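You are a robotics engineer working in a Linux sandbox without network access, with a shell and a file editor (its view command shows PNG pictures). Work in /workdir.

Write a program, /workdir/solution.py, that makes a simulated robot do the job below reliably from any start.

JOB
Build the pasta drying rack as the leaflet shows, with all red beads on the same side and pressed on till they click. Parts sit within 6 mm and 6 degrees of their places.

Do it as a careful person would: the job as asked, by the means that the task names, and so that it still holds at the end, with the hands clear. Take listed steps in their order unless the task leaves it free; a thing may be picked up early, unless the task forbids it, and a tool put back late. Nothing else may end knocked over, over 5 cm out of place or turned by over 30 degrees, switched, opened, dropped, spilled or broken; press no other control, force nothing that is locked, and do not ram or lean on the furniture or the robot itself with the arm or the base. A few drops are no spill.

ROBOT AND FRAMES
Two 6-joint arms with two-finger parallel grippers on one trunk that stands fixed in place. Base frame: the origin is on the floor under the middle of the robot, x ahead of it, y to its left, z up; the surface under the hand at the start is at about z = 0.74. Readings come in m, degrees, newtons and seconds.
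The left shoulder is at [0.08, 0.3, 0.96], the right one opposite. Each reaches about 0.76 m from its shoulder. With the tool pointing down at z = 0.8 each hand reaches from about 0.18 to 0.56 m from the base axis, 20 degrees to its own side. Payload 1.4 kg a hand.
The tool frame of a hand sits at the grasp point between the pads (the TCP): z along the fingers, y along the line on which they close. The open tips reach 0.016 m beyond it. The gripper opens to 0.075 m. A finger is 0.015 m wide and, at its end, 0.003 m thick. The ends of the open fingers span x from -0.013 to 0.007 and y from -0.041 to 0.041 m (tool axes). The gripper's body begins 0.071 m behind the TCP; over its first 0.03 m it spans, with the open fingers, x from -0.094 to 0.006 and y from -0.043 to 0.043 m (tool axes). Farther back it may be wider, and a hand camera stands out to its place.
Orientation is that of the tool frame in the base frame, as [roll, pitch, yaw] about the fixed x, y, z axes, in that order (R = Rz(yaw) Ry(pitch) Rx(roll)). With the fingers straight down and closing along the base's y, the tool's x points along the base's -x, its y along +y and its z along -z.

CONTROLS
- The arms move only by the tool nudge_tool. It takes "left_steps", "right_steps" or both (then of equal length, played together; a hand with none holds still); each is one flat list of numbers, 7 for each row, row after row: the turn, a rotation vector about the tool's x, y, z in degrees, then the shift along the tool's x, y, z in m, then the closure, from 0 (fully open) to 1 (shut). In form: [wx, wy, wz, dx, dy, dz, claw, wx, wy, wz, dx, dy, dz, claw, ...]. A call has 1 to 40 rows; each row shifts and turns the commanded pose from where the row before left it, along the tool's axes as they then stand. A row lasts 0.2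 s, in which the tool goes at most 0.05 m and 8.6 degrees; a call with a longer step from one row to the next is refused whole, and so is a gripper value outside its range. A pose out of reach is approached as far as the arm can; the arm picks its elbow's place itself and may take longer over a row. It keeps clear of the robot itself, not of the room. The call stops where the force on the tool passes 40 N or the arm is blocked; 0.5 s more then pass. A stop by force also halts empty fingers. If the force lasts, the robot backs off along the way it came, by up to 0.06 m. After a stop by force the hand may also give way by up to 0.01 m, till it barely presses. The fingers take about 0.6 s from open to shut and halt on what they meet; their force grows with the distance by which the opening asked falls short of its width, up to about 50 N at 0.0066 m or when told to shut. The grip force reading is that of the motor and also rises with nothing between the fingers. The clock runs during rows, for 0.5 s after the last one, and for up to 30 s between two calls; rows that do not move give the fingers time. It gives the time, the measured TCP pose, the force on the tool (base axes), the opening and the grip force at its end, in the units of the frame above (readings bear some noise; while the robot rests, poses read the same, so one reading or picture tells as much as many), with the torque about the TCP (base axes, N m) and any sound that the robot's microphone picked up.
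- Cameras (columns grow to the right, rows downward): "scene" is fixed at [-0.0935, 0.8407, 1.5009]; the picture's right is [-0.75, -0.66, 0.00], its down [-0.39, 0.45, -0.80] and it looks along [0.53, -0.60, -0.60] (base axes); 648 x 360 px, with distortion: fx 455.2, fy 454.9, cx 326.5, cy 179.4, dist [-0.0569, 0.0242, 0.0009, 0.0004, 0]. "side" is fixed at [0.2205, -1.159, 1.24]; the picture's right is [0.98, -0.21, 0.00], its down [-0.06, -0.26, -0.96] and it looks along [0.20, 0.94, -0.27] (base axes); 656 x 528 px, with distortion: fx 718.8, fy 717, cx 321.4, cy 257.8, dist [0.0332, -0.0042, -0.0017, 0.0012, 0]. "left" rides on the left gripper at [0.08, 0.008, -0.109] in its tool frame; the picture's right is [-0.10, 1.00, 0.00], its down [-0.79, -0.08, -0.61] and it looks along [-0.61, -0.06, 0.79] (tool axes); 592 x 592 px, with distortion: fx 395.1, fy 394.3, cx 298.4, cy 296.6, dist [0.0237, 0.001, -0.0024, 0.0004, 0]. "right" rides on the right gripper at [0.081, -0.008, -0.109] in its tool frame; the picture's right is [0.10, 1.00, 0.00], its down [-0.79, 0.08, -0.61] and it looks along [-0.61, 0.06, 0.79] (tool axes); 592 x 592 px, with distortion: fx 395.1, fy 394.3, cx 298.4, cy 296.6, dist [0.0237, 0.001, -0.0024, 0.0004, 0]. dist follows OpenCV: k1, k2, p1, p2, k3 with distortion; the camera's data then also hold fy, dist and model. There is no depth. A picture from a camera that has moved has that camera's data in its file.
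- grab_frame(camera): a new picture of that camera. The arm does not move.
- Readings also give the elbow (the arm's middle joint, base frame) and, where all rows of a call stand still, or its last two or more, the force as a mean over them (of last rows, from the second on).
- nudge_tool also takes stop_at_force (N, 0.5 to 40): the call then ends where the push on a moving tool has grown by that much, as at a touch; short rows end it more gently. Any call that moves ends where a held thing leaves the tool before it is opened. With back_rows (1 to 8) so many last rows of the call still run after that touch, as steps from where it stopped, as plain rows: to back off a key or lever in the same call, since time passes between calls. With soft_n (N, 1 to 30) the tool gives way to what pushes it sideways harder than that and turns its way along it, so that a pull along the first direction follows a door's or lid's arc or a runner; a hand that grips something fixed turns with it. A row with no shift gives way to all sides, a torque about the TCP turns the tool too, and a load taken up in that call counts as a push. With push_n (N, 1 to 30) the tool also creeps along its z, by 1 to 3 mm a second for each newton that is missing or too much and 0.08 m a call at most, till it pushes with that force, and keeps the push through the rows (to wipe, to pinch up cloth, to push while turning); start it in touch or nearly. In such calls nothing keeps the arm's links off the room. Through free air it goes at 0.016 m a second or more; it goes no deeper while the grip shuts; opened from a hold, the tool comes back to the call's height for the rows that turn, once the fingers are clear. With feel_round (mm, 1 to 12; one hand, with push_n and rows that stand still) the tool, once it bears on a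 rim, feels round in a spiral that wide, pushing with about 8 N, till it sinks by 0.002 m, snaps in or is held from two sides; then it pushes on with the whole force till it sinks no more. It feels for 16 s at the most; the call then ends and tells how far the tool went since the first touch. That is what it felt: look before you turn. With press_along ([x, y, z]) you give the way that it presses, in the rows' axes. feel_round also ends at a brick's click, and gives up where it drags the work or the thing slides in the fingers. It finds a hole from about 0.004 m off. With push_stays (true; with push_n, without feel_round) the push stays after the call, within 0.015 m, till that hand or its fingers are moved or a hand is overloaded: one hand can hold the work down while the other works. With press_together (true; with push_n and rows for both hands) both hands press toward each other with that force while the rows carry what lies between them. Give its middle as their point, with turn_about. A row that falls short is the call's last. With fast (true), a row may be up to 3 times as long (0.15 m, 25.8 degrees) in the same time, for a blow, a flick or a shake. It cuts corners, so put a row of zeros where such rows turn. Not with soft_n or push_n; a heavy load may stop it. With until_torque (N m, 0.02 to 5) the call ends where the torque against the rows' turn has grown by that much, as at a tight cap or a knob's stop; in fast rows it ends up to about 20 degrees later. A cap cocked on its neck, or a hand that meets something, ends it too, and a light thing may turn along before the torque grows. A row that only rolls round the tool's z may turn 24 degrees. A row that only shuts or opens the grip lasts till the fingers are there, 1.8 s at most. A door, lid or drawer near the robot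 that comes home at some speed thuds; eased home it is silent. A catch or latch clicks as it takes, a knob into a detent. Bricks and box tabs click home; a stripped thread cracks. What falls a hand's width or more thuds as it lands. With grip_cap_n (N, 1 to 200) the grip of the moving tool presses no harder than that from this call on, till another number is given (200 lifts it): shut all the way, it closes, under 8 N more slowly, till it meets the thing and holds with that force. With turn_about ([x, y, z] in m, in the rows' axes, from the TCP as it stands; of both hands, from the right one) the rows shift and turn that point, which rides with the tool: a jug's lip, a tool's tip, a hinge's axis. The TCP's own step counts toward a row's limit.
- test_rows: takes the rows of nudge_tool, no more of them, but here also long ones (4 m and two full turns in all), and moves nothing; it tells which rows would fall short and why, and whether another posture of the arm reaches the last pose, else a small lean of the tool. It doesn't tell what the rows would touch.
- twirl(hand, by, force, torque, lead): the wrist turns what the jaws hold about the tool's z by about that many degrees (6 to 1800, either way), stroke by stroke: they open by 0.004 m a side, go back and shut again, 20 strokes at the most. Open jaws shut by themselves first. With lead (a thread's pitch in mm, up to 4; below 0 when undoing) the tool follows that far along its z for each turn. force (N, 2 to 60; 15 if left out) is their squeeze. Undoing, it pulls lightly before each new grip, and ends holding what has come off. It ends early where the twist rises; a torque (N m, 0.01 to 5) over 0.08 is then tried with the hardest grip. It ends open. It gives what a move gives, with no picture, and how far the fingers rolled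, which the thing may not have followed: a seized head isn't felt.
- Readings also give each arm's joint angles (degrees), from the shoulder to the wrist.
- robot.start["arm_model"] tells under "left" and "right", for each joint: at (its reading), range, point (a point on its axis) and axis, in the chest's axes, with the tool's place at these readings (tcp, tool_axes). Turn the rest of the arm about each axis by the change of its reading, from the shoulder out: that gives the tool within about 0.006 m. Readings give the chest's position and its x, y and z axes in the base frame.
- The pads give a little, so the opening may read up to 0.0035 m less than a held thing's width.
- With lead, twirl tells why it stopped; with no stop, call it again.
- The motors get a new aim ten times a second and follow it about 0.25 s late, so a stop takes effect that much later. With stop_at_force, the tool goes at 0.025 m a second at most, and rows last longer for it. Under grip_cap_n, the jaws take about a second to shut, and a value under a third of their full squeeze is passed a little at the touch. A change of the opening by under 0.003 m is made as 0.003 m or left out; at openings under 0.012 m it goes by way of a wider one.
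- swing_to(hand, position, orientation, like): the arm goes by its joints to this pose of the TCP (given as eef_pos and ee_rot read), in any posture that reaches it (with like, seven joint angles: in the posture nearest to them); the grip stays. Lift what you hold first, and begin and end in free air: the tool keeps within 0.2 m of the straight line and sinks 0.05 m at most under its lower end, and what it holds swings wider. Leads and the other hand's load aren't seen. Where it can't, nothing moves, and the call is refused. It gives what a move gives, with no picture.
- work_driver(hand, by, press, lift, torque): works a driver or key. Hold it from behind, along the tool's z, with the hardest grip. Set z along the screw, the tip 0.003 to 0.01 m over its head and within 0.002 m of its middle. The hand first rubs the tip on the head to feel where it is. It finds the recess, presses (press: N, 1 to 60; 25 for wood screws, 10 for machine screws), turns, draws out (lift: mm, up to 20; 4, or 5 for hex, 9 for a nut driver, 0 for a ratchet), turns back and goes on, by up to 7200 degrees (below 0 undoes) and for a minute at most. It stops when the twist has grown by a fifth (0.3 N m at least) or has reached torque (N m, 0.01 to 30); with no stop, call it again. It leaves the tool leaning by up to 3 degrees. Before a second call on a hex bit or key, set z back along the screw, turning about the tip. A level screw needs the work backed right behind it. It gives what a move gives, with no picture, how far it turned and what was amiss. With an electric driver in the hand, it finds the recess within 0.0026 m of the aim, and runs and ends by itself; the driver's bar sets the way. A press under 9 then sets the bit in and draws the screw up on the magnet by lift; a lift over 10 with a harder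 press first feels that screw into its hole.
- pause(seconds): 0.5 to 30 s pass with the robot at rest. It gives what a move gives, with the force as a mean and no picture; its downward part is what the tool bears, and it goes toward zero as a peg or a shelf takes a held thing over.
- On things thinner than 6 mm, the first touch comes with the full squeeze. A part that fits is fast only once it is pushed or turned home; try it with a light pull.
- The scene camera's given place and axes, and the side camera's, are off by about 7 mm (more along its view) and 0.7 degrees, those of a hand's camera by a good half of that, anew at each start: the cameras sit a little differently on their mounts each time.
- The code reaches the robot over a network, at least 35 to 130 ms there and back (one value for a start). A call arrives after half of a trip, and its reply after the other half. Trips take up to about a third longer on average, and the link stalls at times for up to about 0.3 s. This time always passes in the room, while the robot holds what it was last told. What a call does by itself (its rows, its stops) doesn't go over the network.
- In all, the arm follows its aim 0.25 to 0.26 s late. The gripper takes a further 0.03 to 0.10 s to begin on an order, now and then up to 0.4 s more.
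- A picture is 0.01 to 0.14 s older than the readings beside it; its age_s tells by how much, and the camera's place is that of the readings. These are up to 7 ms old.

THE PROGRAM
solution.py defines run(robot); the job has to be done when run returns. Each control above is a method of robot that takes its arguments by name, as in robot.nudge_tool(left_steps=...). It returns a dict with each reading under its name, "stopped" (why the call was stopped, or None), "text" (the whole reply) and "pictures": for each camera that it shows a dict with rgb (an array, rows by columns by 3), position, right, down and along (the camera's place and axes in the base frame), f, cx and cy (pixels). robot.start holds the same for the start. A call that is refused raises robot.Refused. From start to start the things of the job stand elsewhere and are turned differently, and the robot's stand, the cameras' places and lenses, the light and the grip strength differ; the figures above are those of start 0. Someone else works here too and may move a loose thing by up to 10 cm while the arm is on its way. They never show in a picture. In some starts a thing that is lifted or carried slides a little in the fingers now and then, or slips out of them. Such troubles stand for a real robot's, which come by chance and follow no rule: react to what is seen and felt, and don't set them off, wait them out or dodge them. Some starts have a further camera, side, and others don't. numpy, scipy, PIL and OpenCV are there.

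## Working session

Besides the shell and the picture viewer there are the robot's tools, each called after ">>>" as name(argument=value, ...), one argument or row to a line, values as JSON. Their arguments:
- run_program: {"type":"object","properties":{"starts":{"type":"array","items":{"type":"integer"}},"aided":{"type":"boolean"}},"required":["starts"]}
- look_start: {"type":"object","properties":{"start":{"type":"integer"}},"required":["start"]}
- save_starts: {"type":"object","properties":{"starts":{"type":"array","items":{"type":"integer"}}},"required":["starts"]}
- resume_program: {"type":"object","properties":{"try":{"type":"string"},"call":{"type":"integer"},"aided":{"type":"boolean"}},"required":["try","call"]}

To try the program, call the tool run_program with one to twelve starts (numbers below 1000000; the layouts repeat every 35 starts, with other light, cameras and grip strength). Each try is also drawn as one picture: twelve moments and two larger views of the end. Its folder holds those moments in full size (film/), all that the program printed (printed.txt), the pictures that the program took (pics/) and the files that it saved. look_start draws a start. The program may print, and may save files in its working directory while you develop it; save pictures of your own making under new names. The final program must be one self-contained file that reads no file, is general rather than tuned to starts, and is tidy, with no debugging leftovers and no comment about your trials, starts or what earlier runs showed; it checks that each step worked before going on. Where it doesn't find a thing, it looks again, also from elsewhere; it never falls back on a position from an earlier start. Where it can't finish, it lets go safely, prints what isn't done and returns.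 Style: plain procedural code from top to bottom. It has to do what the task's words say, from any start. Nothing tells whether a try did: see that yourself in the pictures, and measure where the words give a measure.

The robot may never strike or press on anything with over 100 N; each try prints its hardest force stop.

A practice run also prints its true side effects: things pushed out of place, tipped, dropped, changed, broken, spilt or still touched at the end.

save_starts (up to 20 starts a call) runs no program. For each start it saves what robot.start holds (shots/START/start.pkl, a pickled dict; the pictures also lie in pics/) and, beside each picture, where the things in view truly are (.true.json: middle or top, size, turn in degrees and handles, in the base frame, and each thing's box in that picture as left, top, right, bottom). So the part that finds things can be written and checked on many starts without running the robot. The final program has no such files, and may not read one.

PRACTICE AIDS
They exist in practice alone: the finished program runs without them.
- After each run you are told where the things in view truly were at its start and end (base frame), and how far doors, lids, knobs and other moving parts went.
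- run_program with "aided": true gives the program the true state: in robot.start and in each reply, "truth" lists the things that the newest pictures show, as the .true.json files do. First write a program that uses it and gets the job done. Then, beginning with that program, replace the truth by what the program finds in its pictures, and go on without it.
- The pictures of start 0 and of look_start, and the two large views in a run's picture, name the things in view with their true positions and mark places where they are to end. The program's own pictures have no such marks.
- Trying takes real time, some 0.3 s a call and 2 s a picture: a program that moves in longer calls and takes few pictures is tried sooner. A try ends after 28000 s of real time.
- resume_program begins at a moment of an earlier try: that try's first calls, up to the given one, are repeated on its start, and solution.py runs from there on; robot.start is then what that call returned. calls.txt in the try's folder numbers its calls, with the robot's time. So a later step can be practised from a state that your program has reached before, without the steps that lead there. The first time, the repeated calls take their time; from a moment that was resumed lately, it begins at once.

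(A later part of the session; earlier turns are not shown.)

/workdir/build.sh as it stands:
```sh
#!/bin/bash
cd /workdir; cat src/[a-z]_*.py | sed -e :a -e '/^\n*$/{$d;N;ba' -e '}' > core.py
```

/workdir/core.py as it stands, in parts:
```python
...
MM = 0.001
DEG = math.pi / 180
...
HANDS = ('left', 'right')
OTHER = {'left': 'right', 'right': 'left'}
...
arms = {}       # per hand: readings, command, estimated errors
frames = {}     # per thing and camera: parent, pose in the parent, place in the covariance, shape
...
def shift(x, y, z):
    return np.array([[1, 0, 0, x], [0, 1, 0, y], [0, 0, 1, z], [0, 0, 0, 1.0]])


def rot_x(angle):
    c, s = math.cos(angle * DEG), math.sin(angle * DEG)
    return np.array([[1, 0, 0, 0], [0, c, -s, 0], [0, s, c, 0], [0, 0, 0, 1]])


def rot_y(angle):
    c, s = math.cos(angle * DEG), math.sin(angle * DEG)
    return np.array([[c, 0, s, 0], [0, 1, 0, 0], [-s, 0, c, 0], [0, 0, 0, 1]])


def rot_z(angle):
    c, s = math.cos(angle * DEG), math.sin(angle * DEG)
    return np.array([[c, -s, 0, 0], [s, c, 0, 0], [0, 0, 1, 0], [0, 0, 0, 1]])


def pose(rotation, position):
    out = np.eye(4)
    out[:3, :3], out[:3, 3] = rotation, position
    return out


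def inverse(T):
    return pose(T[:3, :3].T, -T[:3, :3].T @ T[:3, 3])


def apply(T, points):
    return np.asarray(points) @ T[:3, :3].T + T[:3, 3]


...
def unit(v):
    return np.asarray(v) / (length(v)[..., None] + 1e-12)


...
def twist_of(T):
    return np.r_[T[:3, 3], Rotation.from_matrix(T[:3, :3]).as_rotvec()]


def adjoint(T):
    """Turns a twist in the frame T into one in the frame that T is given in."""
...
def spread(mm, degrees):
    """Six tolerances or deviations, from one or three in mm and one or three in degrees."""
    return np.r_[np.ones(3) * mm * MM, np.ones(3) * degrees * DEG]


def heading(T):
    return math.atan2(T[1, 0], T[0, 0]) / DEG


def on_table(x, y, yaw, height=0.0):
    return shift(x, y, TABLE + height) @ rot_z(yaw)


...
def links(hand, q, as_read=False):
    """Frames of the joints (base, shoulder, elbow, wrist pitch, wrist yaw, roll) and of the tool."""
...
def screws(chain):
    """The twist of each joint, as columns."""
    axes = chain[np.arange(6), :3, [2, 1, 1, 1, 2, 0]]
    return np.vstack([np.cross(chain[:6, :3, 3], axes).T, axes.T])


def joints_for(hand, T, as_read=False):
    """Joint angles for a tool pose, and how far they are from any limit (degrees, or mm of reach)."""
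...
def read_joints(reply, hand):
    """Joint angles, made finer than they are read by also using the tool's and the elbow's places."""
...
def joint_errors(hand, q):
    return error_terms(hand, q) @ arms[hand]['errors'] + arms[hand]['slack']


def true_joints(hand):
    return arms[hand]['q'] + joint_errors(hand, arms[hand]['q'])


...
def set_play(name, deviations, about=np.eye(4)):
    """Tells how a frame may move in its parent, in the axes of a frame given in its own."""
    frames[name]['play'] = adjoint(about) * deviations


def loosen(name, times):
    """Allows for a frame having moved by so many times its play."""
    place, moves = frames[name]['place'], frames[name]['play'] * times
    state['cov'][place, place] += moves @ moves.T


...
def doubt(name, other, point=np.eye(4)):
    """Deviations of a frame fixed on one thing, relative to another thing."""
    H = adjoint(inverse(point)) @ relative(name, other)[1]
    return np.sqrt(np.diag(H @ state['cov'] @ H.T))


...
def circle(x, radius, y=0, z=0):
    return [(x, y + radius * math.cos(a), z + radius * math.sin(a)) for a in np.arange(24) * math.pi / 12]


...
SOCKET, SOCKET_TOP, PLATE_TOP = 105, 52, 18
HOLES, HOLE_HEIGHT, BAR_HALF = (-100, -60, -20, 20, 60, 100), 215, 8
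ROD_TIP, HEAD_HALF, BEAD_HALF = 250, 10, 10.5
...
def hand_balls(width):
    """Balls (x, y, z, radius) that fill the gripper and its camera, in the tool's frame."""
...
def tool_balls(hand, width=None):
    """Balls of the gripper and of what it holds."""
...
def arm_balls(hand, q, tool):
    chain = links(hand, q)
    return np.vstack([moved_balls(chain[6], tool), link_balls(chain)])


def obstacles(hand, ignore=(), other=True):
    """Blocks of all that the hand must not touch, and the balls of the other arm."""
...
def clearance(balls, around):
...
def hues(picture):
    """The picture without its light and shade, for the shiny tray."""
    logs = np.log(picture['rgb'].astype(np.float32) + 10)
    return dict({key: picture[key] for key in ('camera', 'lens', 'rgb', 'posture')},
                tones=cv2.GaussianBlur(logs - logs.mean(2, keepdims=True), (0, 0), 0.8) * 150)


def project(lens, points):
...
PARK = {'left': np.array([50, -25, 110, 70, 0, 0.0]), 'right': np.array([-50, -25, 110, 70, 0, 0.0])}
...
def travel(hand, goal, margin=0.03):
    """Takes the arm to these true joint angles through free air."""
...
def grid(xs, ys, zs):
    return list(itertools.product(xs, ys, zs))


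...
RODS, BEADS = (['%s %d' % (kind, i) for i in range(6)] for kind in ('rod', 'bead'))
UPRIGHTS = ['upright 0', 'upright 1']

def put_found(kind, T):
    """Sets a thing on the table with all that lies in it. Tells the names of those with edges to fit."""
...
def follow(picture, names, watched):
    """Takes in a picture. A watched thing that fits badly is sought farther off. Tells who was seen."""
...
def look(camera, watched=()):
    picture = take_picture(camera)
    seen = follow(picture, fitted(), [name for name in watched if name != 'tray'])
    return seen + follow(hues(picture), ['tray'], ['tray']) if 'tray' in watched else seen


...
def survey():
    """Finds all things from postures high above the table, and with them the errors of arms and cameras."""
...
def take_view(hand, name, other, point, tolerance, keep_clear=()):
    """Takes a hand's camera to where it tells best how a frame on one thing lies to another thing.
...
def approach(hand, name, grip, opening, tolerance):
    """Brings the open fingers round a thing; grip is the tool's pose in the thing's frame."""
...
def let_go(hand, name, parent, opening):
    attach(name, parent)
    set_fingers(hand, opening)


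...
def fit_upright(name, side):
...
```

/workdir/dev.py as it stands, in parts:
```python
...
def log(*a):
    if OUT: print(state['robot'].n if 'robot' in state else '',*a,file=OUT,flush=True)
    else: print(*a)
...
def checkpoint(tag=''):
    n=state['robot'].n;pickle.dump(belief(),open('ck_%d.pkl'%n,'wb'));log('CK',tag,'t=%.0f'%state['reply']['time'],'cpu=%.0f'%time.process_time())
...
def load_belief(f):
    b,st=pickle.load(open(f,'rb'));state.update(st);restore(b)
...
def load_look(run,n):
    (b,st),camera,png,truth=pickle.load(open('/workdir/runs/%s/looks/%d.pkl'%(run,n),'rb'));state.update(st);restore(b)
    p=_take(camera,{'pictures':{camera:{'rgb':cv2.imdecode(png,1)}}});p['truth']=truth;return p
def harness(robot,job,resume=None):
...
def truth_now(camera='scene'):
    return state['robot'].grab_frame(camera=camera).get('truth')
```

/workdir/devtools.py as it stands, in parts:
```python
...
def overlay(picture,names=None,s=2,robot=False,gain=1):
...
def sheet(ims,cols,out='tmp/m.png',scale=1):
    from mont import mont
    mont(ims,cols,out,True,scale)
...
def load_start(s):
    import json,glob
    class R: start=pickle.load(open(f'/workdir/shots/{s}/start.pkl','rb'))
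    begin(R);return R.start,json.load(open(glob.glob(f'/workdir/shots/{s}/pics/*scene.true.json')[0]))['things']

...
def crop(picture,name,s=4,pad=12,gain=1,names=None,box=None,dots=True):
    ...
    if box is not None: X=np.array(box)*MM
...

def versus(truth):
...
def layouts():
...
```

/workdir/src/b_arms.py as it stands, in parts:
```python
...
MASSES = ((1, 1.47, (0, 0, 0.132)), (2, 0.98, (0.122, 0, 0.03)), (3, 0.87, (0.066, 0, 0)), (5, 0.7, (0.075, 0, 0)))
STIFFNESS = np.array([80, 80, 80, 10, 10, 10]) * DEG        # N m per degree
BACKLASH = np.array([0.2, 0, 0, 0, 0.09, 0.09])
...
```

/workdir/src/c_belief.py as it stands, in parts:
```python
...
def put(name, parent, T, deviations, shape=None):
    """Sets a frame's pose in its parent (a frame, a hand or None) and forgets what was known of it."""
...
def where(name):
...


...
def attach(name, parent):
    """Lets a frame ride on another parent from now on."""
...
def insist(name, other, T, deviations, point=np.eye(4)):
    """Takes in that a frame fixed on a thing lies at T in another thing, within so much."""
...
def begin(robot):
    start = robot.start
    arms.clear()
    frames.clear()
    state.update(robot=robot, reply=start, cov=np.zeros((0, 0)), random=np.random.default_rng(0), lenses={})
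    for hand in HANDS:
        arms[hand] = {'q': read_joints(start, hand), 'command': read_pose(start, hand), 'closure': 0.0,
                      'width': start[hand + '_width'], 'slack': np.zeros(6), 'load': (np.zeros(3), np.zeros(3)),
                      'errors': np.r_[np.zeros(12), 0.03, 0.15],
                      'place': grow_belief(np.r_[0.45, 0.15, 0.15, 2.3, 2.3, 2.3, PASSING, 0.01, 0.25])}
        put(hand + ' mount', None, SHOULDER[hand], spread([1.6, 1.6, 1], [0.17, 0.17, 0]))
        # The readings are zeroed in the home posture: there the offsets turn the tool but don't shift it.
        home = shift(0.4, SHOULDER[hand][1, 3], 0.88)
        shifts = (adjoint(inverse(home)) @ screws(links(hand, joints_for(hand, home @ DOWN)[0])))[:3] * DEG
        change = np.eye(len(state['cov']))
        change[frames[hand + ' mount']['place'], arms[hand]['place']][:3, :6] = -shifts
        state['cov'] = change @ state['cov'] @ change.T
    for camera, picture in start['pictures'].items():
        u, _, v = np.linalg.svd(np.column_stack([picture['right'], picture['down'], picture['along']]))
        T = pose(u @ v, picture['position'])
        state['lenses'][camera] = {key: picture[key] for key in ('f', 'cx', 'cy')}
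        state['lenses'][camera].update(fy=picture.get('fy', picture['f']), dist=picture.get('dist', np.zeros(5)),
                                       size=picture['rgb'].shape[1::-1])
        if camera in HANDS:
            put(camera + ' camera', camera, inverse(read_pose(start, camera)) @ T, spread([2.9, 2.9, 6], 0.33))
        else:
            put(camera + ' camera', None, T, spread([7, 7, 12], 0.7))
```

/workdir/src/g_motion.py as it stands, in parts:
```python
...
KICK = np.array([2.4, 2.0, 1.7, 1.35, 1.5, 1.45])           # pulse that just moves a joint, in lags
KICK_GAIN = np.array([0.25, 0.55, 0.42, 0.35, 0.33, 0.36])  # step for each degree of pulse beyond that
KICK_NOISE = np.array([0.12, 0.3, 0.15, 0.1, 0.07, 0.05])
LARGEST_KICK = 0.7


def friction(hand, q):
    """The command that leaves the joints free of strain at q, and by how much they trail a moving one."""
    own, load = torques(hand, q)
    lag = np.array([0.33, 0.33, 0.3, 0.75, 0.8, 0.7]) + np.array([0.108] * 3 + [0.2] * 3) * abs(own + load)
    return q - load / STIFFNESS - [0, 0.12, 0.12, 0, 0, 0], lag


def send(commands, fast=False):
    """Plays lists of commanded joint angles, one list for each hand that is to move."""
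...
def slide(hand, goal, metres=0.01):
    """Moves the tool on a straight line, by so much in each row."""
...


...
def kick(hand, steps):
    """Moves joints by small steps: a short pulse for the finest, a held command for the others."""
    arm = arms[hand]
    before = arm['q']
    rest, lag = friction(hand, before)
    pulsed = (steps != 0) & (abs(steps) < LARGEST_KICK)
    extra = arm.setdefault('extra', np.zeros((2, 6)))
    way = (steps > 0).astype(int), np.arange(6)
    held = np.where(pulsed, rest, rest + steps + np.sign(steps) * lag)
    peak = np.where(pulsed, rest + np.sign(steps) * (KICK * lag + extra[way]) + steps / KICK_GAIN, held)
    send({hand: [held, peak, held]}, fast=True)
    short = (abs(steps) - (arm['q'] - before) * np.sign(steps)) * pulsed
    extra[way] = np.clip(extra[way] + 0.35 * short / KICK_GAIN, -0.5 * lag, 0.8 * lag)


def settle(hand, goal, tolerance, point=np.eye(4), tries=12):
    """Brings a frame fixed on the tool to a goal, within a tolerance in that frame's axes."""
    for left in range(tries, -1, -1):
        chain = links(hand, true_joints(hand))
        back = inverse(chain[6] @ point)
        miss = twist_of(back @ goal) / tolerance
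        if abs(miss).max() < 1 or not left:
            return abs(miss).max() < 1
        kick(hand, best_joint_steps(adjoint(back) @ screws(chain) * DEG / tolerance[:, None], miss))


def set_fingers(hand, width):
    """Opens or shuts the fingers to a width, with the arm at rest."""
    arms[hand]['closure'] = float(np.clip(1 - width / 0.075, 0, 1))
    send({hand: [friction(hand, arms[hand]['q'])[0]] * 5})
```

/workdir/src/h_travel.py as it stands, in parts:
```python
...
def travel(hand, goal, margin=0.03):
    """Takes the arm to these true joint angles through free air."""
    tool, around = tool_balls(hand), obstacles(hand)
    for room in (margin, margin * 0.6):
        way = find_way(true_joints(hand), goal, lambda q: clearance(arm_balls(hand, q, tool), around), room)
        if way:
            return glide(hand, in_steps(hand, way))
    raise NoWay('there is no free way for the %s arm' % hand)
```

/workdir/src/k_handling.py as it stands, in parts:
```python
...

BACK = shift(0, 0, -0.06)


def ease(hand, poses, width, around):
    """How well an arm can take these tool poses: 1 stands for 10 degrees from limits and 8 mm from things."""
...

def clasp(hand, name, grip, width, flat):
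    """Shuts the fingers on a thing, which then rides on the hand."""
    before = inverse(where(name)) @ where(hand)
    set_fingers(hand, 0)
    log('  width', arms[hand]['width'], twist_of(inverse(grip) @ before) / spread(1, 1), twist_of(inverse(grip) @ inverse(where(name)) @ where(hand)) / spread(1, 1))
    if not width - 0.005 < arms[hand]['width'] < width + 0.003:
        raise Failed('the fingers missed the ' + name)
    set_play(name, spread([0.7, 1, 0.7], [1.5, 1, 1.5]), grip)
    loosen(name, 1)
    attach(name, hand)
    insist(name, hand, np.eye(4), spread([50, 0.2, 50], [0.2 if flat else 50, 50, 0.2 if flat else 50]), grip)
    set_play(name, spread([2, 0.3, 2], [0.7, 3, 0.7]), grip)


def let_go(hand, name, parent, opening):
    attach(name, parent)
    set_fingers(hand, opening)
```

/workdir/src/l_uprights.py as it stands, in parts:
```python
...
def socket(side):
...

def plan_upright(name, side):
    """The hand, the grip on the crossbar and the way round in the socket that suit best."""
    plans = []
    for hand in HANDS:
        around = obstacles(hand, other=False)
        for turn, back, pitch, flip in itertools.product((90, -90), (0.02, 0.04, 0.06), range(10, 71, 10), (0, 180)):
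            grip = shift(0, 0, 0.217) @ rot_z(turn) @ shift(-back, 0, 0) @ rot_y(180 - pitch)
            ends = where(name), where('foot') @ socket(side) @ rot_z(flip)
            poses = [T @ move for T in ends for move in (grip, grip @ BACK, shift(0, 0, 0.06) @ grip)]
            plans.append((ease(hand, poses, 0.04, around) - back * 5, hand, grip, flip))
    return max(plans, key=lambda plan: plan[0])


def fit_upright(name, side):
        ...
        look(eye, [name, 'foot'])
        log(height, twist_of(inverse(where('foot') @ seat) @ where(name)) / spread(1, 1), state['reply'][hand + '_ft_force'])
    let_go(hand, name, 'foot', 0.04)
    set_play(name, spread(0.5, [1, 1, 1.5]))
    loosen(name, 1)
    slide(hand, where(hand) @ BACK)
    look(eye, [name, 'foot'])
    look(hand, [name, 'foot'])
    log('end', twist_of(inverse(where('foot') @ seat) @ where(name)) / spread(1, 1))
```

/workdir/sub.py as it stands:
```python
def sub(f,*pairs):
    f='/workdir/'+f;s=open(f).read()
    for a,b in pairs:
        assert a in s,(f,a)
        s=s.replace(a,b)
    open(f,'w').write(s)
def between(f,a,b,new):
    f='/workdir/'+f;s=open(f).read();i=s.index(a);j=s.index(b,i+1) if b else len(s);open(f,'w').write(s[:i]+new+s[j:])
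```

```bash
cd /workdir && cat > t3.py <<'E'
from devtools import *
import sys
R=pickle.load(open(f'/workdir/runs/018_start26/rows.pkl','rb'));h='left'
load_start(0);X=[];Y=[];N=[]
for n,k,r,c in R:
    if k=='grab_frame': continue
    q=read_joints(r,h);ch=links(h,q,True);W=np.r_[r[h+'_ft_force'],r[h+'_ft_torque']]
    J=adjoint(shift(*-ch[6,:3,3]))@screws(ch)
    X.append(joints_for(h,c[h],True)[0]-q);Y.append(J.T@W);N.append(n)
X=np.array(X);Y=np.array(Y)
for j in range(6):
    p=np.polyfit(X[:,j]*DEG,Y[:,j],1);print(j,p,np.std(Y[:,j]),np.std(Y[:,j]-np.polyval(p,X[:,j]*DEG)))
for n,x,y in zip(N,X,Y):
    if n in (26,27,29,34,38,40,41,87,89,91,93): print(n,x,y)
E
python t3.py
```

```text
0 [-31.76  -0.07] 0.32943449337935143 0.3110055173368263
1 [-21.63  -0.22] 1.146457654474038 1.1243714927100672
2 [-75.9    0.02] 1.3424258157621458 0.4662491470211018
3 [-1.96 -0.06] 0.705960412207868 0.7052370823351545
4 [-2.51 -0.02] 0.12263578913471289 0.12119507854616483
5 [-3.47 -0.01] 0.06793749376231398 0.0642944589797422
26 [ 0.   -0.14 -0.09 -0.01 -0.07 -0.03] [-0.02 -0.28  0.11  0.13 -0.05 -0.03]
27 [ 0.06 -1.91 -1.85 -0.01 -0.17  0.13] [0.38 1.69 1.54 0.58 0.22 0.05]
29 [-0.39  1.21 -2.27  0.49  1.75 -1.25] [0.47 1.74 2.76 1.94 0.1  0.24]
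34 [-0.46 -1.86  0.26 -1.71  0.8  -0.89] [ 0.3  -0.21 -1.59 -1.37 -0.   -0.03]
38 [-0.07 -0.12 -0.11 -0.04 -0.06  0.02] [ 0.31  0.19  0.2   0.08  0.09 -0.01]
40 [ 0.01 -0.12 -0.14 -1.95 -0.02  0.01] [0.42 0.71 0.62 0.3  0.11 0.02]
41 [ 0.03 -0.12 -0.14 -1.96  0.13 -0.17] [-0.08  0.8   0.68  0.34 -0.06  0.07]
87 [-0.3   0.13  1.83 -0.98 -0.25 -0.04] [-0.33 -2.53 -2.6  -1.08 -0.05 -0.06]
89 [-0.36  2.93  1.96  0.52 -1.11 -0.58] [ 0.69 -3.56 -2.5  -0.67  0.45  0.22]
91 [-0.63  1.81  1.25  0.14 -0.21  0.24] [-0.05 -1.29 -1.2  -0.55  0.03  0.09]
93 [-0.15 -0.26 -0.08 -0.02 -0.05 -0.01] [-0.13  0.66  0.7   0.33 -0.04  0.06]
```

```bash
cd /workdir && cat > t3.py <<'E'
from devtools import *
from dev import load_look
ims=[]
for n,side in ((32,1),(116,-1),(95,1),(179,-1)):
    p=load_look('018_start26',n)
    ims.append(crop(p,'foot',5,4,1.8,box=grid((side*105-20,side*105+20),(-27,27),(18,62)),dots=False))
    print([ (t['centre'],t['yaw'],t['tilt']) for t in p['truth'] if 'upright' in t['name']])
sheet([cv2.resize(i,None,fx=400/max(i.shape),fy=400/max(i.shape)) for i in ims],4)
E
python t3.py
```

```text
[([0.513, -0.026, 0.921], -99.0, 2), ([0.547, 0.271, 0.867], -99.0, 0)]
[([0.519, -0.034, 0.873], -99.0, 0), ([0.543, 0.175, 0.925], -99.0, 2)]
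[([0.519, -0.034, 0.873], -99.0, 0), ([0.547, 0.271, 0.867], -99.0, 0)]
[([0.519, -0.034, 0.873], -99.0, 0), ([0.551, 0.174, 0.873], -99.0, 0)]
```

View /workdir/tmp/m.png

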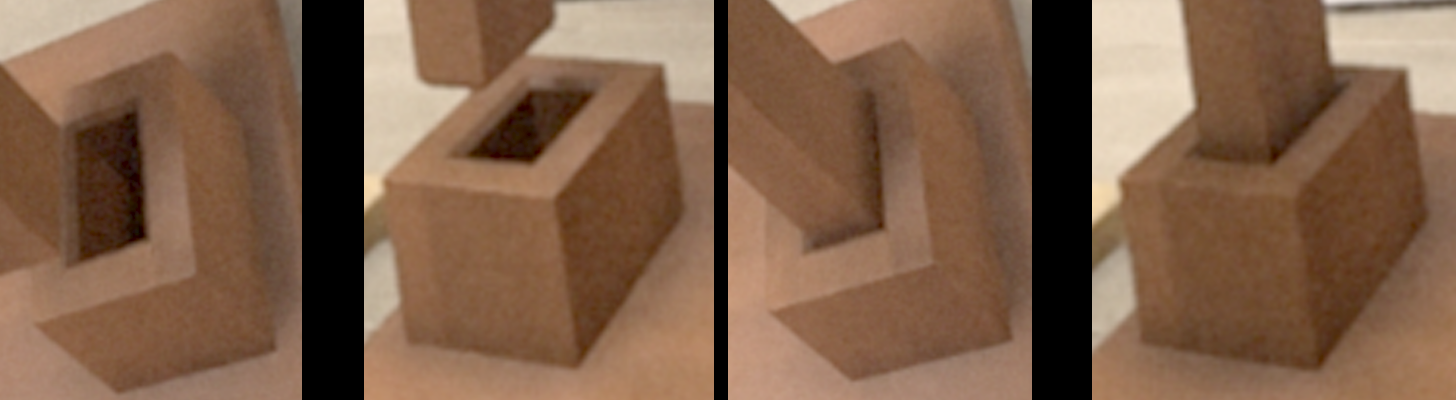

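```bash
cd /workdir && python - <<'E'
from sub import *
sub('src/b_arms.py',("[80, 80, 80, 10, 10, 10]","[80, 80, 80, 18, 18, 18]"))
sub('src/c_belief.py',("'errors': np.r_[np.zeros(12), 0.03, 0.15],","'errors': np.r_[np.zeros(12), 0.03, 0.15], 'trim': np.zeros(6), 'extra': np.zeros((2, 6)),"))
sub('src/g_motion.py',("return q - load / STIFFNESS - [0, 0.12, 0.12, 0, 0, 0], lag","return q - load / STIFFNESS - [0, 0.12, 0.12, 0, 0, 0] + arms[hand]['trim'], lag"))
between('src/g_motion.py',"    extra = arm.setdefault","def settle","""    way = (steps > 0).astype(int), np.arange(6)
    held = np.where(pulsed, rest, rest + steps + np.sign(steps) * lag)
    peak = np.where(pulsed, rest + np.sign(steps) * (KICK * lag + arm['extra'][way]) + steps / KICK_GAIN, held)
    send({hand: [held, peak, held]}, fast=True)
    short = (steps - (arm['q'] - before)) * (steps != 0)
    arm['trim'] = np.clip(arm['trim'] + short * np.where(pulsed, 0.1 / KICK_GAIN, 0.4), -lag, lag)
    arm['extra'][way] = np.clip(arm['extra'][way] + 0.25 * short * np.sign(steps) * pulsed / KICK_GAIN, -0.5 * lag, 0.8 * lag)


""")
sub('src/h_travel.py',("    tool, around = tool_balls(hand), obstacles(hand)\n","    tool, around = tool_balls(hand), obstacles(hand)\n    arms[hand]['trim'] = np.zeros(6)\n"))
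sub('src/k_handling.py',("""def clasp(hand, name, grip, width, flat):""","""def bear(hand, name):
    \"\"\"Lets the arm allow for the weight of what it holds, or for none.\"\"\"
    middle, weight = WEIGHTS[name.split()[0]] if name else ((0, 0, 0), 0)
    arms[hand]['load'] = apply(frames[name]['pose'] if name else np.eye(4), middle), np.array([0, 0, -weight])
    arms[hand]['trim'] = np.zeros(6)


def clasp(hand, name, grip, width, flat):"""),
("BACK = shift(0, 0, -0.06)\n","""BACK = shift(0, 0, -0.06)
WEIGHTS = {'upright': ((0, 0, 0.16), 1.3), 'tray': ((0, 0, 0), 0.8), 'rod': ((0.11, 0, 0), 0.22), 'bead': ((0, 0, 0), 0)}
"""),
("""[0.7, 3, 0.7]), grip)
""","""[0.7, 3, 0.7]), grip)
    bear(hand, name)
"""),("""    attach(name, parent)
""","""    attach(name, parent)
    bear(hand, None)
"""))
sub('src/l_uprights.py',("(0.02, 0.04, 0.06), range(10, 71, 10)","(0, 0.015, 0.03, 0.045), range(10, 81, 10)"),("back * 5","back * 15"),
("""    log('end',""","""    insist(name, 'foot', seat, spread(0.3, 0.5))
    log('end',"""))
E
cat > src/m_tray.py <<'E'
# ---------------------------------------------------------------- the tray

TRAY_PLACE = shift(0, 0, PLATE_TOP * MM)


def tray_grips():
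    """Grips on the tray's walls, each with how much its weight twists it between the pads."""
    for wall, (across, half) in zip((0, 90, 180, 270), ((54.5, 78), (77.5, 55)) * 2):
        for along, turn, pitch in itertools.product((0, -20, 20, -38, 38), (0, 180), range(-30, 61, 15)):
            lift = 17 + 0.1 * abs(pitch) if pitch < 0 else 17
            yield (rot_z(wall) @ shift(along * MM, across * MM, 0.004) @ rot_z(turn) @ rot_y(180 - pitch)
                   @ shift(0, 0, -lift * MM + 0.001)), abs(along) / 100 + across / 200


def plan_tray():
    plans = []
    for hand in HANDS:
        around = obstacles(hand, ['tray'], False)
        around['into'][0, 2, 3] += 0.015
        for (grip, twist), flip in itertools.product(tray_grips(), (0, 180)):
            ends = where('tray'), where('foot') @ TRAY_PLACE @ rot_z(flip) @ shift(0, 0, 0.01)
            poses = [T @ move for T in ends for move in (grip, grip @ BACK, shift(0, 0, 0.05) @ grip)]
            plans.append((ease(hand, poses, 0.02, around) - twist, hand, grip, flip))
    return max(plans, key=lambda plan: plan[0])


E
./build.sh; cat > t3.py <<'E'
from devtools import *
import time
for s in layouts():
    if 'tray' not in frames: continue
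    t=time.time()
    if abs(heading(where('foot'))%180-90)>15: put_found('foot',on_table(*where('foot')[:2,3],-95))
    for n,side in (('upright 0',1),('upright 1',-1)): put(n,'foot',socket(side),spread(.3,.3))
    m,h,g,f=plan_tray();print(s,'%.1f %s (%d,%d) %d'%(m,h[0],*g[:2,3]*1000,math.degrees(math.acos(-g[2,2]))),end=' | ')
print(time.time()-t)
E
OMP_NUM_THREADS=1 python t3.py
```

```text
0 0.8 l (-12,54) 29 | 1 -0.5 l (11,-54) 29 | 2 1.1 l (29,-54) 29 | 3 1.3 l (29,-54) 29 | 4 1.3 l (-30,54) 29 | 5 -0.4 l (11,-54) 29 | 6 1.3 l (29,-54) 29 | 7 0.6 l (11,-54) 29 | 8 -0.7 l (31,54) 45 | 10 -0.7 l (24,-54) 14 | 11 1.3 l (-30,54) 29 | 12 1.3 l (29,-54) 29 | 13 -0.7 l (-51,-54) 60 | 14 -0.4 l (9,54) 30 | 15 1.3 l (29,-54) 29 | 16 -0.8 l (-77,-6) 60 | 17 0.5 l (29,-54) 29 | 19 -0.7 l (-77,-8) 45 | 20 1.0 l (-30,54) 29 | 21 1.3 l (-30,54) 29 | 22 1.3 l (29,-54) 29 | 23 0.7 l (-12,54) 29 | 24 -0.8 l (11,-54) 29 | 25 1.3 l (-30,54) 29 | 26 1.3 l (29,-54) 29 | 27 1.3 l (-30,54) 29 | 28 1.3 l (-30,54) 29 | 29 -1.0 l (-77,28) 29 | 30 -3.1 l (-51,54) 60 | 31 -1.3 l (-77,-24) 60 | 32 0.8 l (-12,54) 29 | 33 1.3 l (29,-54) 29 | 44 1.3 l (29,-54) 29 | 53 -0.3 l (-12,54) 29 | 0.4380154609680176
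```

```bash
cd /workdir && python - <<'E'
from sub import *
between('src/m_tray.py','def tray_grips','def plan_tray','''def tray_grips():
    """Grips on the tray's walls, each with how much its weight twists it between the pads."""
    for wall, (across, half) in zip((0, 90, 180, 270), ((54.5, 78), (77.5, 55)) * 2):
        for along, turn, pitch in itertools.product((0, -20, 20, -38, 38), (0, 180), range(-30, 61, 15)):
            tips = rot_z(wall) @ shift(along * MM, across * MM, (4 + 0.1 * abs(pitch)) * MM) @ rot_z(turn)
            yield tips @ rot_y(180 - pitch) @ shift(0, 0, -0.015), abs(along) / 100 + across / 200


''')
open('/workdir/src/m_tray.py','a').write('''def place_tray():
    merit, hand, grip, flip = plan_tray()
    log('plan', merit, hand, twist_of(grip), flip)
    eye, seat = OTHER[hand], TRAY_PLACE @ rot_z(flip)
    approach(hand, 'tray', grip, 0.02, spread([3, 1.5, 1.5], [1.5, 3, 1.5]))
    clasp(hand, 'tray', grip, 0.002, True)
    slide(hand, shift(0, 0, 0.05) @ where(hand))
    look(hand, ['tray'])

    def tool_for(height):
        return where('foot') @ seat @ shift(0, 0, height * MM) @ inverse(frames['tray']['pose'])

    travel(hand, joints_for(hand, tool_for(50))[0], 0.02)
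    take_view(eye, 'tray', 'foot', np.eye(4), spread(1, 1), [joints_for(hand, tool_for(0) @ BACK)[0]])
    for height in (40, 10, 2, -2):
        look(eye, ['tray', 'foot'])
        look(hand, ['tray', 'foot'])
        log(height, twist_of(inverse(where('foot') @ seat) @ where('tray')) / spread(1, 1), doubt('tray', 'foot') / spread(1, 1))
        slide(hand, tool_for(height), 0.005)
        if height > 0:
            settle(hand, where('foot') @ seat @ shift(0, 0, height * MM), spread([1.2, 1.2, 2], 1.2), frames['tray']['pose'])
    let_go(hand, 'tray', 'foot', 0.015)
    set_play('tray', spread([3, 3, 0], [0, 0, 1.5]))
    loosen('tray', 1)
    insist('tray', 'foot', seat, spread([50, 50, 0.3], [0.2, 0.2, 50]))
    slide(hand, shift(0, 0, 0.04) @ where(hand))
    look(eye, ['tray', 'foot'])
    look(hand, ['tray', 'foot'])
    log('end', twist_of(inverse(where('foot') @ seat) @ where('tray')) / spread(1, 1))


''')
sub('src/g_motion.py',("def set_fingers",'''def shiver(hand, path, strength=1.0):
    """Follows true joint angles with a tremor that frees the joints of their friction."""
    commands = []
    for i, q in enumerate(path):
        rest, lag = friction(hand, q - joint_errors(hand, q - joint_errors(hand, q)))
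        commands.append(rest + (-1) ** i * TREMOR * lag * strength * min(1, (len(path) - i) / 4))
    send({hand: commands + [rest]}, fast=True)


def set_fingers'''),("LARGEST_KICK = 0.7\n","LARGEST_KICK = 0.7\nTREMOR = np.array([3.9, 2.2, 1.9, 1.55, 1.85, 1.55])        # in lags\n"))
E
cat > src/n_rods.py <<'E'
# ---------------------------------------------------------------- the rods

TIP = shift(ROD_TIP * MM, 0, 0)
HOME = 2 * (SOCKET + BAR_HALF) + 14       # how far the tip lies beyond the first crossbar's outer face in the end


def hole(upright, index):
    """The mouth of a hole on a crossbar's right face, in the upright's frame, with x leading in. Hole 0 is farthest."""
    leftward = where(upright)[1, 0] > 0
    return rot_z(0 if leftward else 180) @ shift(-BAR_HALF * MM, HOLES[index] * MM, HOLE_HEIGHT * MM)


def bars():
    """The right upright and the left one."""
    return sorted(UPRIGHTS, key=lambda name: where(name)[1, 3])


def line_of(index):
    """The frame at the first hole's mouth whose x axis leads through the second hole."""
    first, second = (where(name) @ hole(name, index) for name in bars())
    x = unit(second[:3, 3] - first[:3, 3])
    y = unit(np.cross(first[:3, 2], x))
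    return pose(np.c_[x, y, np.cross(x, y)], first[:3, 3])


def plan_rod(name, index):
    """The grip on the rod's head, and the hand's spin about the rod at the rack."""
    around, line, plans = obstacles('right', other=False), line_of(index), []
    for pitch in range(20, 51, 5):
        grip = shift(-0.003, 0, 0.003) @ rot_y(180 - pitch)
        taking = ease('right', [where(name) @ move for move in (grip, grip @ BACK, shift(0, 0, 0.05) @ grip)], 0.034, around)
        for spin in range(-90, 1, 10):
            poses = [line @ shift((depth - ROD_TIP) * MM, 0, 0) @ rot_x(spin) @ grip for depth in (-30, 100, HOME - 10)]
            plans.append((min(taking + 0.8, ease('right', poses, 0.03, around)), pitch, grip, spin, taking))
    return max(plans, key=lambda plan: plan[0])


def tip_miss(name, upright, index):
    return twist_of(inverse(where(upright) @ hole(upright, index)) @ where(name) @ TIP)[:3]


E
cat > solution.py <<'E'
import sys
sys.path.insert(0,'/workdir')
from dev import *
def job():
    core.survey();checkpoint('survey')
    core.fit_upright('upright 0',1);checkpoint('u0')
    travel('right',PARK['right'])
    core.fit_upright('upright 1',-1);checkpoint('u1')
    travel('right',PARK['right'])
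    core.place_tray();checkpoint('tray')
    travel('left',PARK['left']);log(versus(truth_now()))
def run(robot): harness(robot,job)
E
./build.sh; cat > t3.py <<'E'
from devtools import *
import time
for s in layouts():
    t=time.time()
    put_found('foot',on_table(*where('foot')[:2,3],-95))
    for n,side in (('upright 0',1),('upright 1',-1)): put(n,'foot',socket(side),spread(.3,.3))
    o=[]
    for n,i in (('rod 0',0),('rod 5',5)):
        m,p,g,sp,tk=plan_rod(n,i);o.append('%.1f/%.1f %d %d'%(m,tk,p,sp))
    print(s,*o,end=' | ')
print(time.time()-t)
E
OMP_NUM_THREADS=1 python t3.py
```

```text
0 0.7/-0.1 45 -60 1.6/1.2 25 -40 | 1 1.5/1.3 35 -40 1.6/1.3 25 -70 | 2 1.5/1.3 40 -50 1.7/1.3 30 -30 | 3 1.5/1.3 35 -40 1.7/1.3 30 -60 | 4 1.6/1.3 35 -30 1.7/1.3 30 -30 | 5 1.6/1.3 35 -40 1.7/1.3 30 -30 | 6 1.1/0.3 50 -90 0.4/-0.4 45 -80 | 7 0.8/1.0 30 -40 1.7/1.3 30 -70 | 8 1.2/1.3 50 -90 1.7/1.3 30 -70 | 10 1.6/1.3 35 -30 1.7/1.3 30 -30 | 11 1.6/1.3 35 -30 1.7/1.3 30 -30 | 12 1.0/1.3 25 -20 -1.0/-0.3 45 -80 | 13 1.5/1.3 40 -50 1.7/1.3 30 -30 | 14 0.5/-0.3 50 -90 1.6/1.3 30 -70 | 15 1.0/1.1 25 -20 0.8/1.3 20 -70 | 16 1.1/1.3 50 -90 1.6/1.3 30 -80 | 17 1.0/1.3 50 -90 0.9/1.3 20 -70 | 19 1.5/1.3 35 -40 1.6/1.3 30 -70 | 20 1.5/1.3 35 -40 1.7/1.3 30 -60 | 21 1.3/1.3 35 -40 1.4/1.3 20 -60 | 22 1.4/1.3 35 -40 -0.4/-0.9 50 -90 | 23 1.5/1.3 35 -40 1.3/1.0 50 -80 | 24 1.5/1.3 40 -50 1.7/1.3 30 -70 | 25 0.3/-0.5 50 -90 -0.3/-1.1 20 -80 | 26 1.6/1.3 35 -30 1.7/1.3 30 -50 | 27 1.5/1.3 35 -40 1.7/1.3 30 -60 | 28 0.8/-0.0 50 -90 -1.4/-2.2 20 -90 | 29 1.5/1.2 35 -40 1.7/1.3 30 -30 | 30 -0.1/-0.3 30 -70 -1.8/-2.6 20 -90 | 31 1.4/1.3 40 -50 1.7/1.3 30 -80 | 32 0.5/-0.3 25 -30 0.2/-0.6 20 -70 | 33 1.6/1.3 35 -30 1.6/1.3 30 -10 | 44 0.8/-0.0 30 -40 -3.6/-4.4 25 -90 | 53 0.9/1.2 25 -30 1.6/0.9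 20 -50 | 0.4637415409088135
```

>>> run_program(
  starts=[26],
  aided=true,
)

```text
start 26: the program ran to its end; ended at 248 s after 118 calls; force stops 0; side effects: tallarin tray is still touched; picture: runs/019_start26/film.png
truly, at the start (base frame, m): pasta rack foot middle [0.535, 0.07, 0.766], turned -99.0 degrees; flour tray middle [0.455, 0.516, 0.749], turned 112.0 degrees; rack upright middle [0.558, 0.335, 0.867], turned -99.0 degrees; rack upright middle [0.548, 0.272, 0.867], turned -99.0 degrees; drying rod middle [0.528, -0.192, 0.763], turned -71.0 degrees; drying rod middle [0.542, -0.23, 0.763], turned -71.0 degrees; drying rod middle [0.555, -0.268, 0.763], turned -71.0 degrees; drying rod middle [0.568, -0.306, 0.763], turned -71.0 degrees; drying rod middle [0.581, -0.343, 0.763], turned -71.0 degrees; drying rod middle [0.594, -0.381, 0.763], turned -71.0 degrees; end bead middle [0.354, 0.197, 0.757], turned -179.0 degrees; end bead middle [0.355, 0.143, 0.757], turned -179.0 degrees; end bead middle [0.357, 0.089, 0.757], turned -179.0 degrees; end bead middle [0.358, 0.035, 0.757], turned -179.0 degrees; end bead middle [0.359, -0.019, 0.757], turned -179.0 degrees; end bead middle [0.362, -0.073, 0.757], turned 2.0 degrees
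truly, at the end (base frame, m): pasta rack foot middle [0.535, 0.07, 0.766], turned -99.0 degrees; flour tray middle [0.451, 0.525, 0.793], turned 112.0 degrees; rack upright middle [0.519, -0.033, 0.873], turned -99.0 degrees; rack upright middle [0.551, 0.174, 0.873], turned -99.0 degrees; drying rod middle [0.528, -0.192, 0.763], turned -71.0 degrees; drying rod middle [0.542, -0.23, 0.763], turned -71.0 degrees; drying rod middle [0.555, -0.268, 0.763], turned -71.0 degrees; drying rod middle [0.568, -0.306, 0.763], turned -71.0 degrees; drying rod middle [0.581, -0.343, 0.763], turned -71.0 degrees; drying rod middle [0.594, -0.381, 0.763], turned -71.0 degrees; end bead middle [0.354, 0.197, 0.757], turned -179.0 degrees; end bead middle [0.355, 0.143, 0.757], turned -179.0 degrees; end bead middle [0.357, 0.089, 0.757], turned -179.0 degrees; end bead middle [0.358, 0.035, 0.757], turned -179.0 degrees; end bead middle [0.359, -0.019, 0.757], turned -179.0 degrees; end bead middle [0.362, -0.073, 0.757], turned 2.0 degrees
```

```bash
cd /workdir && grep -v "look" runs/019_start26/out.txt | cut -c1-150; grep look runs/019_start26/out.txt | tail -5
```

```text
15 CK survey t=52 cpu=9
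15 plan 2.013974911346476 left [-0.   -0.01  0.22 -1.7   1.7   0.79] 0
23   width 0.0158 [ 0.23  0.17  0.56  0.17 -0.11  0.01] [ 0.63  0.07  0.71  0.2  -0.06 -0.  ]
25 CK lifted t=69 cpu=11
32 CK above t=97 cpu=14
37 42 True [ 0.14 -1.15 41.26 -0.27  0.31 -0.3 ] [0.47 0.36 0.47 0.14 0.12 0.16]
40 37 True [ 0.16  0.28 36.17 -0.35  0.36  0.23] [0.45 0.33 0.44 0.14 0.12 0.15]
42 32 True [-0.11 -0.1  31.69 -0.63  0.54  0.26] [0.47 0.33 0.41 0.14 0.12 0.15]
44 26 True [-0.11  0.23 24.53 -0.62  0.56  0.28] [0.49 0.34 0.4  0.14 0.13 0.14]
46 12 [ 0.86  0.19 11.27 -0.04  0.09 -0.06] [5.4, -4.7, 1.2]
48 0 [ 0.63 -0.   -0.06 -0.05 -0.1  -0.09] [3.8, -5.2, 0.1]
50 -6 [-0.15  0.37 -0.7  -0.12  0.02  0.07] [1.4, -2.4, 3.7]
54 end [-0.02  0.25 -0.29 -0.14  0.08 -0.12]
54 CK u0 t=118 cpu=16
56 plan 2.2643609659072546 left [ 0.    0.    0.22 -1.82  1.82  0.66] 0
64   width 0.0158 [-1.48 -0.38 -0.82  0.85  0.04 -0.21] [-1.66 -0.37 -0.66  0.86  0.01 -0.2 ]
66 CK lifted t=148 cpu=18
72 CK above t=174 cpu=22
76 42 True [-0.33 -0.74 41.52 -0.45 -0.18  0.06] [0.58 0.68 0.33 0.13 0.11 0.2 ]
79 37 True [-0.07  0.55 36.55 -0.75 -0.18  0.07] [0.53 0.65 0.32 0.13 0.11 0.19]
82 32 True [ 0.06  0.21 31.57 -0.86 -0.2   0.09] [0.51 0.63 0.3  0.12 0.11 0.19]
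86 26 True [ 0.04  0.07 25.73 -0.93 -0.21  0.11] [0.51 0.63 0.29 0.12 0.11 0.19]
88 12 [-0.82  0.29  8.75 -0.14 -0.1   0.22] [5.5, -1.2, 0.4]
90 0 [-0.53  0.34 -0.02  0.14 -0.15  0.19] [5.7, -0.1, 0.7]
92 -6 [-0.1  -0.03 -0.19  0.01 -0.19  0.14] [1.4, -0.1, 4.4]
96 end [-0.05  0.   -0.03 -0.11 -0.09 -0.06]
96 CK u1 t=197 cpu=25
98 plan 1.4540865950736406 left [-0.03  0.05  0.02 -3.03  0.    0.81] 180
116   width 0.0025 [-1.72 -0.07 -0.89  0.42  1.2   0.05] [-0.78  0.29 -1.51  0.37  1.21  0.22]
118 Traceback (most recent call last):
  File "/workdir/dev.py", line 55, in harness
    try: job()
         ~~~^^
  File "solution.py", line 10, in job
    core.place_tray();checkpoint('tray')
    ~~~~~~~~~~~~~~~^^
  File "/workdir/core.py", line 1382, in place_tray
    travel(hand, joints_for(hand, tool_for(50))[0], 0.02)
    ~~~~~~^^^^^^^^^^^^^^^^^^^^^^^^^^^^^^^^^^^^^^^^^^^^^^^
  File "/workdir/core.py", line 940, in travel
    raise NoWay('there is no free way for the %s arm' % hand)
core.NoWay: there is no free way for the left arm

118 CK end t=247 cpu=45
96   look left  upright1:0.80/284 d0.2/0.1 foot:0.00/0 d0.0/0.0
100   look left  tray:0.73/124 d4.3/0.4
102   look left  tray:0.72/121 d0.5/0.1
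109   look left  tray:0.70/115 d6.9/0.8
118   look left  tray:0.78/97 d4.0/0.4
```

```bash
cd /workdir && cat > t3.py <<'E'
from dev import *
load_belief('runs/019_start26/ck_118.pkl')
h='left';tool,around=tool_balls(h),obstacles(h);print(len(tool))
for ht in (10,30,50,80,120,160,250):
    T=where('foot') @ TRAY_PLACE @ rot_z(180) @ shift(0, 0, ht * MM) @ inverse(frames['tray']['pose'])
    q,r=joints_for(h,T);print(ht,q,r,clearance(arm_balls(h,q,tool),around),clearance(arm_balls(h,q,hand_balls(.003)),around))
print(true_joints(h),clearance(arm_balls(h,true_joints(h),tool),around))
ims=[]
for n in (100,109,118):
    p=load_look('019_start26',n);follow(hues(p),['tray'],['tray']);ims.append(overlay(p,['tray'],1))
    print([t for t in p['truth'] if 'tray' in t['name']][0]['centre'],apply(where('tray'),[0,0,.009])*1000)
sheet(ims,3,scale=.8)
E
python t3.py
```

```text
312
10 [-26.34  48.38  80.23  42.33 -27.25  70.29] 45.67310001314627 0.007699999999999901 0.01248195858308266
30 [-26.33  46.53  78.68  45.73 -27.25  70.3 ] 42.273525879364286 0.008432441022415582 0.016170948178835798
50 [-26.32  44.93  76.73  49.29 -27.25  70.31] 38.71498848120683 0.016210649830259827 0.016210649830259827
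80 [-26.3   43.04  72.98  54.93 -27.26  70.33] 33.06991608811626 0.012902011735747634 0.012902011735747634
120 [-26.28  41.61  66.24  63.11 -27.26  70.35] 24.888982690129126 -0.02669022644216707 -0.02669022644216707
160 [-26.26  41.79  56.85  72.34 -27.26  70.38] 15.657257077932684 -0.008909905054762142 -0.008909905054762142
250 [-26.21  54.12  13.76 103.12 -27.27  70.44] -15.121391835091174 0.024924835055941716 0.06370478511758075
[ 28.99  58.78  56.19  62.25  28.53 -82.55] 0.04657969970921894
[0.455, 0.516, 0.749] [453.7  517.88 748.99]
[0.454, 0.521, 0.749] [451.28 524.74 749.01]
[0.451, 0.525, 0.793] [449.37 527.38 795.93]
```

View /workdir/tmp/m.png

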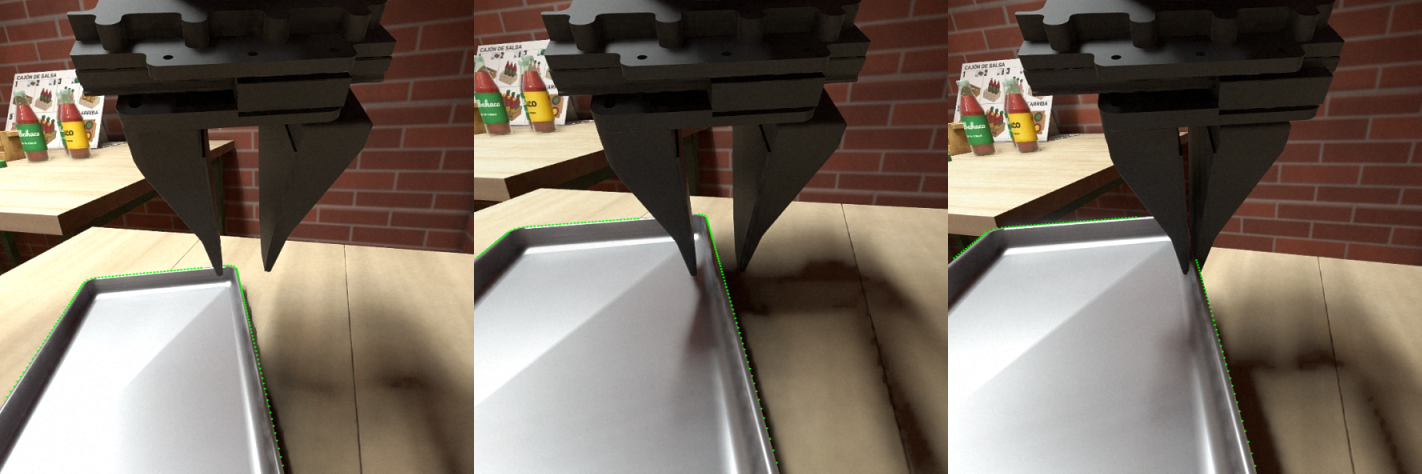

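```bash
cd /workdir && cat > t3.py <<'E'
from dev import *
import glob
ims=[]
for run,n in (('019_start26',100),('019_start26',58),('019_start26',52),('018_start26',95)):
    p=load_look(run,n);h=p['camera'].split()[0];print(h,doubt(h+' camera',h)/spread(1,1),arms[h]['width'])
    C=inverse(frames[h+' camera']['pose']);w=arms[h]['width']/2/MM;s=5
    im=cv2.resize(p['rgb'][:,:,::-1],None,fx=s,fy=s,interpolation=cv2.INTER_CUBIC);im=(255*(im/255.)**.5).astype(np.uint8)
    for sd in(-1,1):
        for x,y,z in [(x,0,16) for x in(-6,0,6)]+[(6,0,z) for z in(10,0,-10)]+[(6,3,16)]:
            u=(project(p['lens'],apply(C,np.array([x,sd*(w+y),z])*MM))+.5)*s;cv2.circle(im,tuple(u.astype(int)),3,(0,255,0) if z==16 else (0,255,255),-1)
    u=(project(p['lens'],apply(C,np.array([0,0,8])*MM))*s).astype(int)
    ims.append(im[u[1]-150:u[1]+150,u[0]-350:u[0]+350][::-1,::-1].copy())
sheet(ims,2)
E
python t3.py
```

```text
left [0.29 0.84 0.78 0.09 0.1  0.12] 0.0198
left [0.37 0.95 0.89 0.1  0.13 0.15] 0.0397Traceback (most recent call last):
  File "/workdir/t3.py", line 5, in <module>
    p=load_look(run,n);h=p['camera'].split()[0];print(h,doubt(h+' camera',h)/spread(1,1),arms[h]['width'])
  File "/workdir/dev.py", line 47, in load_look
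    (b,st),camera,png,truth=pickle.load(open('/workdir/runs/%s/looks/%d.pkl'%(run,n),'rb'));state.update(st);restore(b)
                                        ~~~~^^^^^^^^^^^^^^^^^^^^^^^^^^^^^^^^^^^^^^^^^^^^^^
FileNotFoundError: [Errno 2] No such file or directory: '/workdir/runs/019_start26/looks/52.pkl'
```

View /workdir/tmp/m.png

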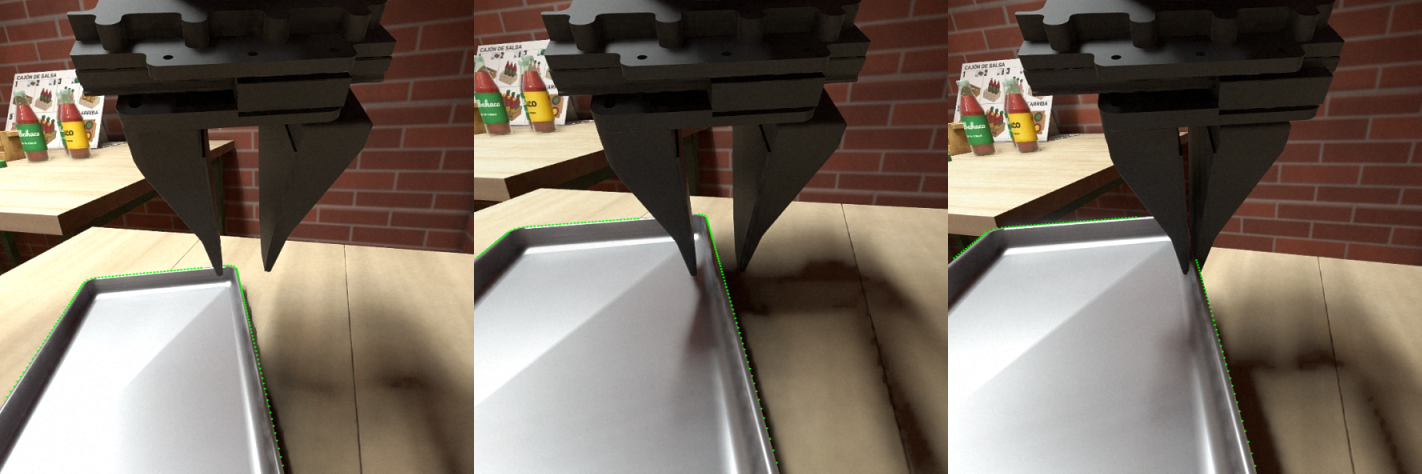

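```bash
cd /workdir && sed -i "s/('019_start26',52)/('019_start26',95)/; s/('018_start26',95)/('019_start26',96)/" t3.py && python t3.py
```

```text
left [0.29 0.84 0.78 0.09 0.1  0.12] 0.0198
left [0.37 0.95 0.89 0.1  0.13 0.15] 0.0397
right [0.79 0.54 0.92 0.06 0.2  0.25] 0.0
left [0.29 0.84 0.78 0.09 0.1  0.12] 0.0397
```

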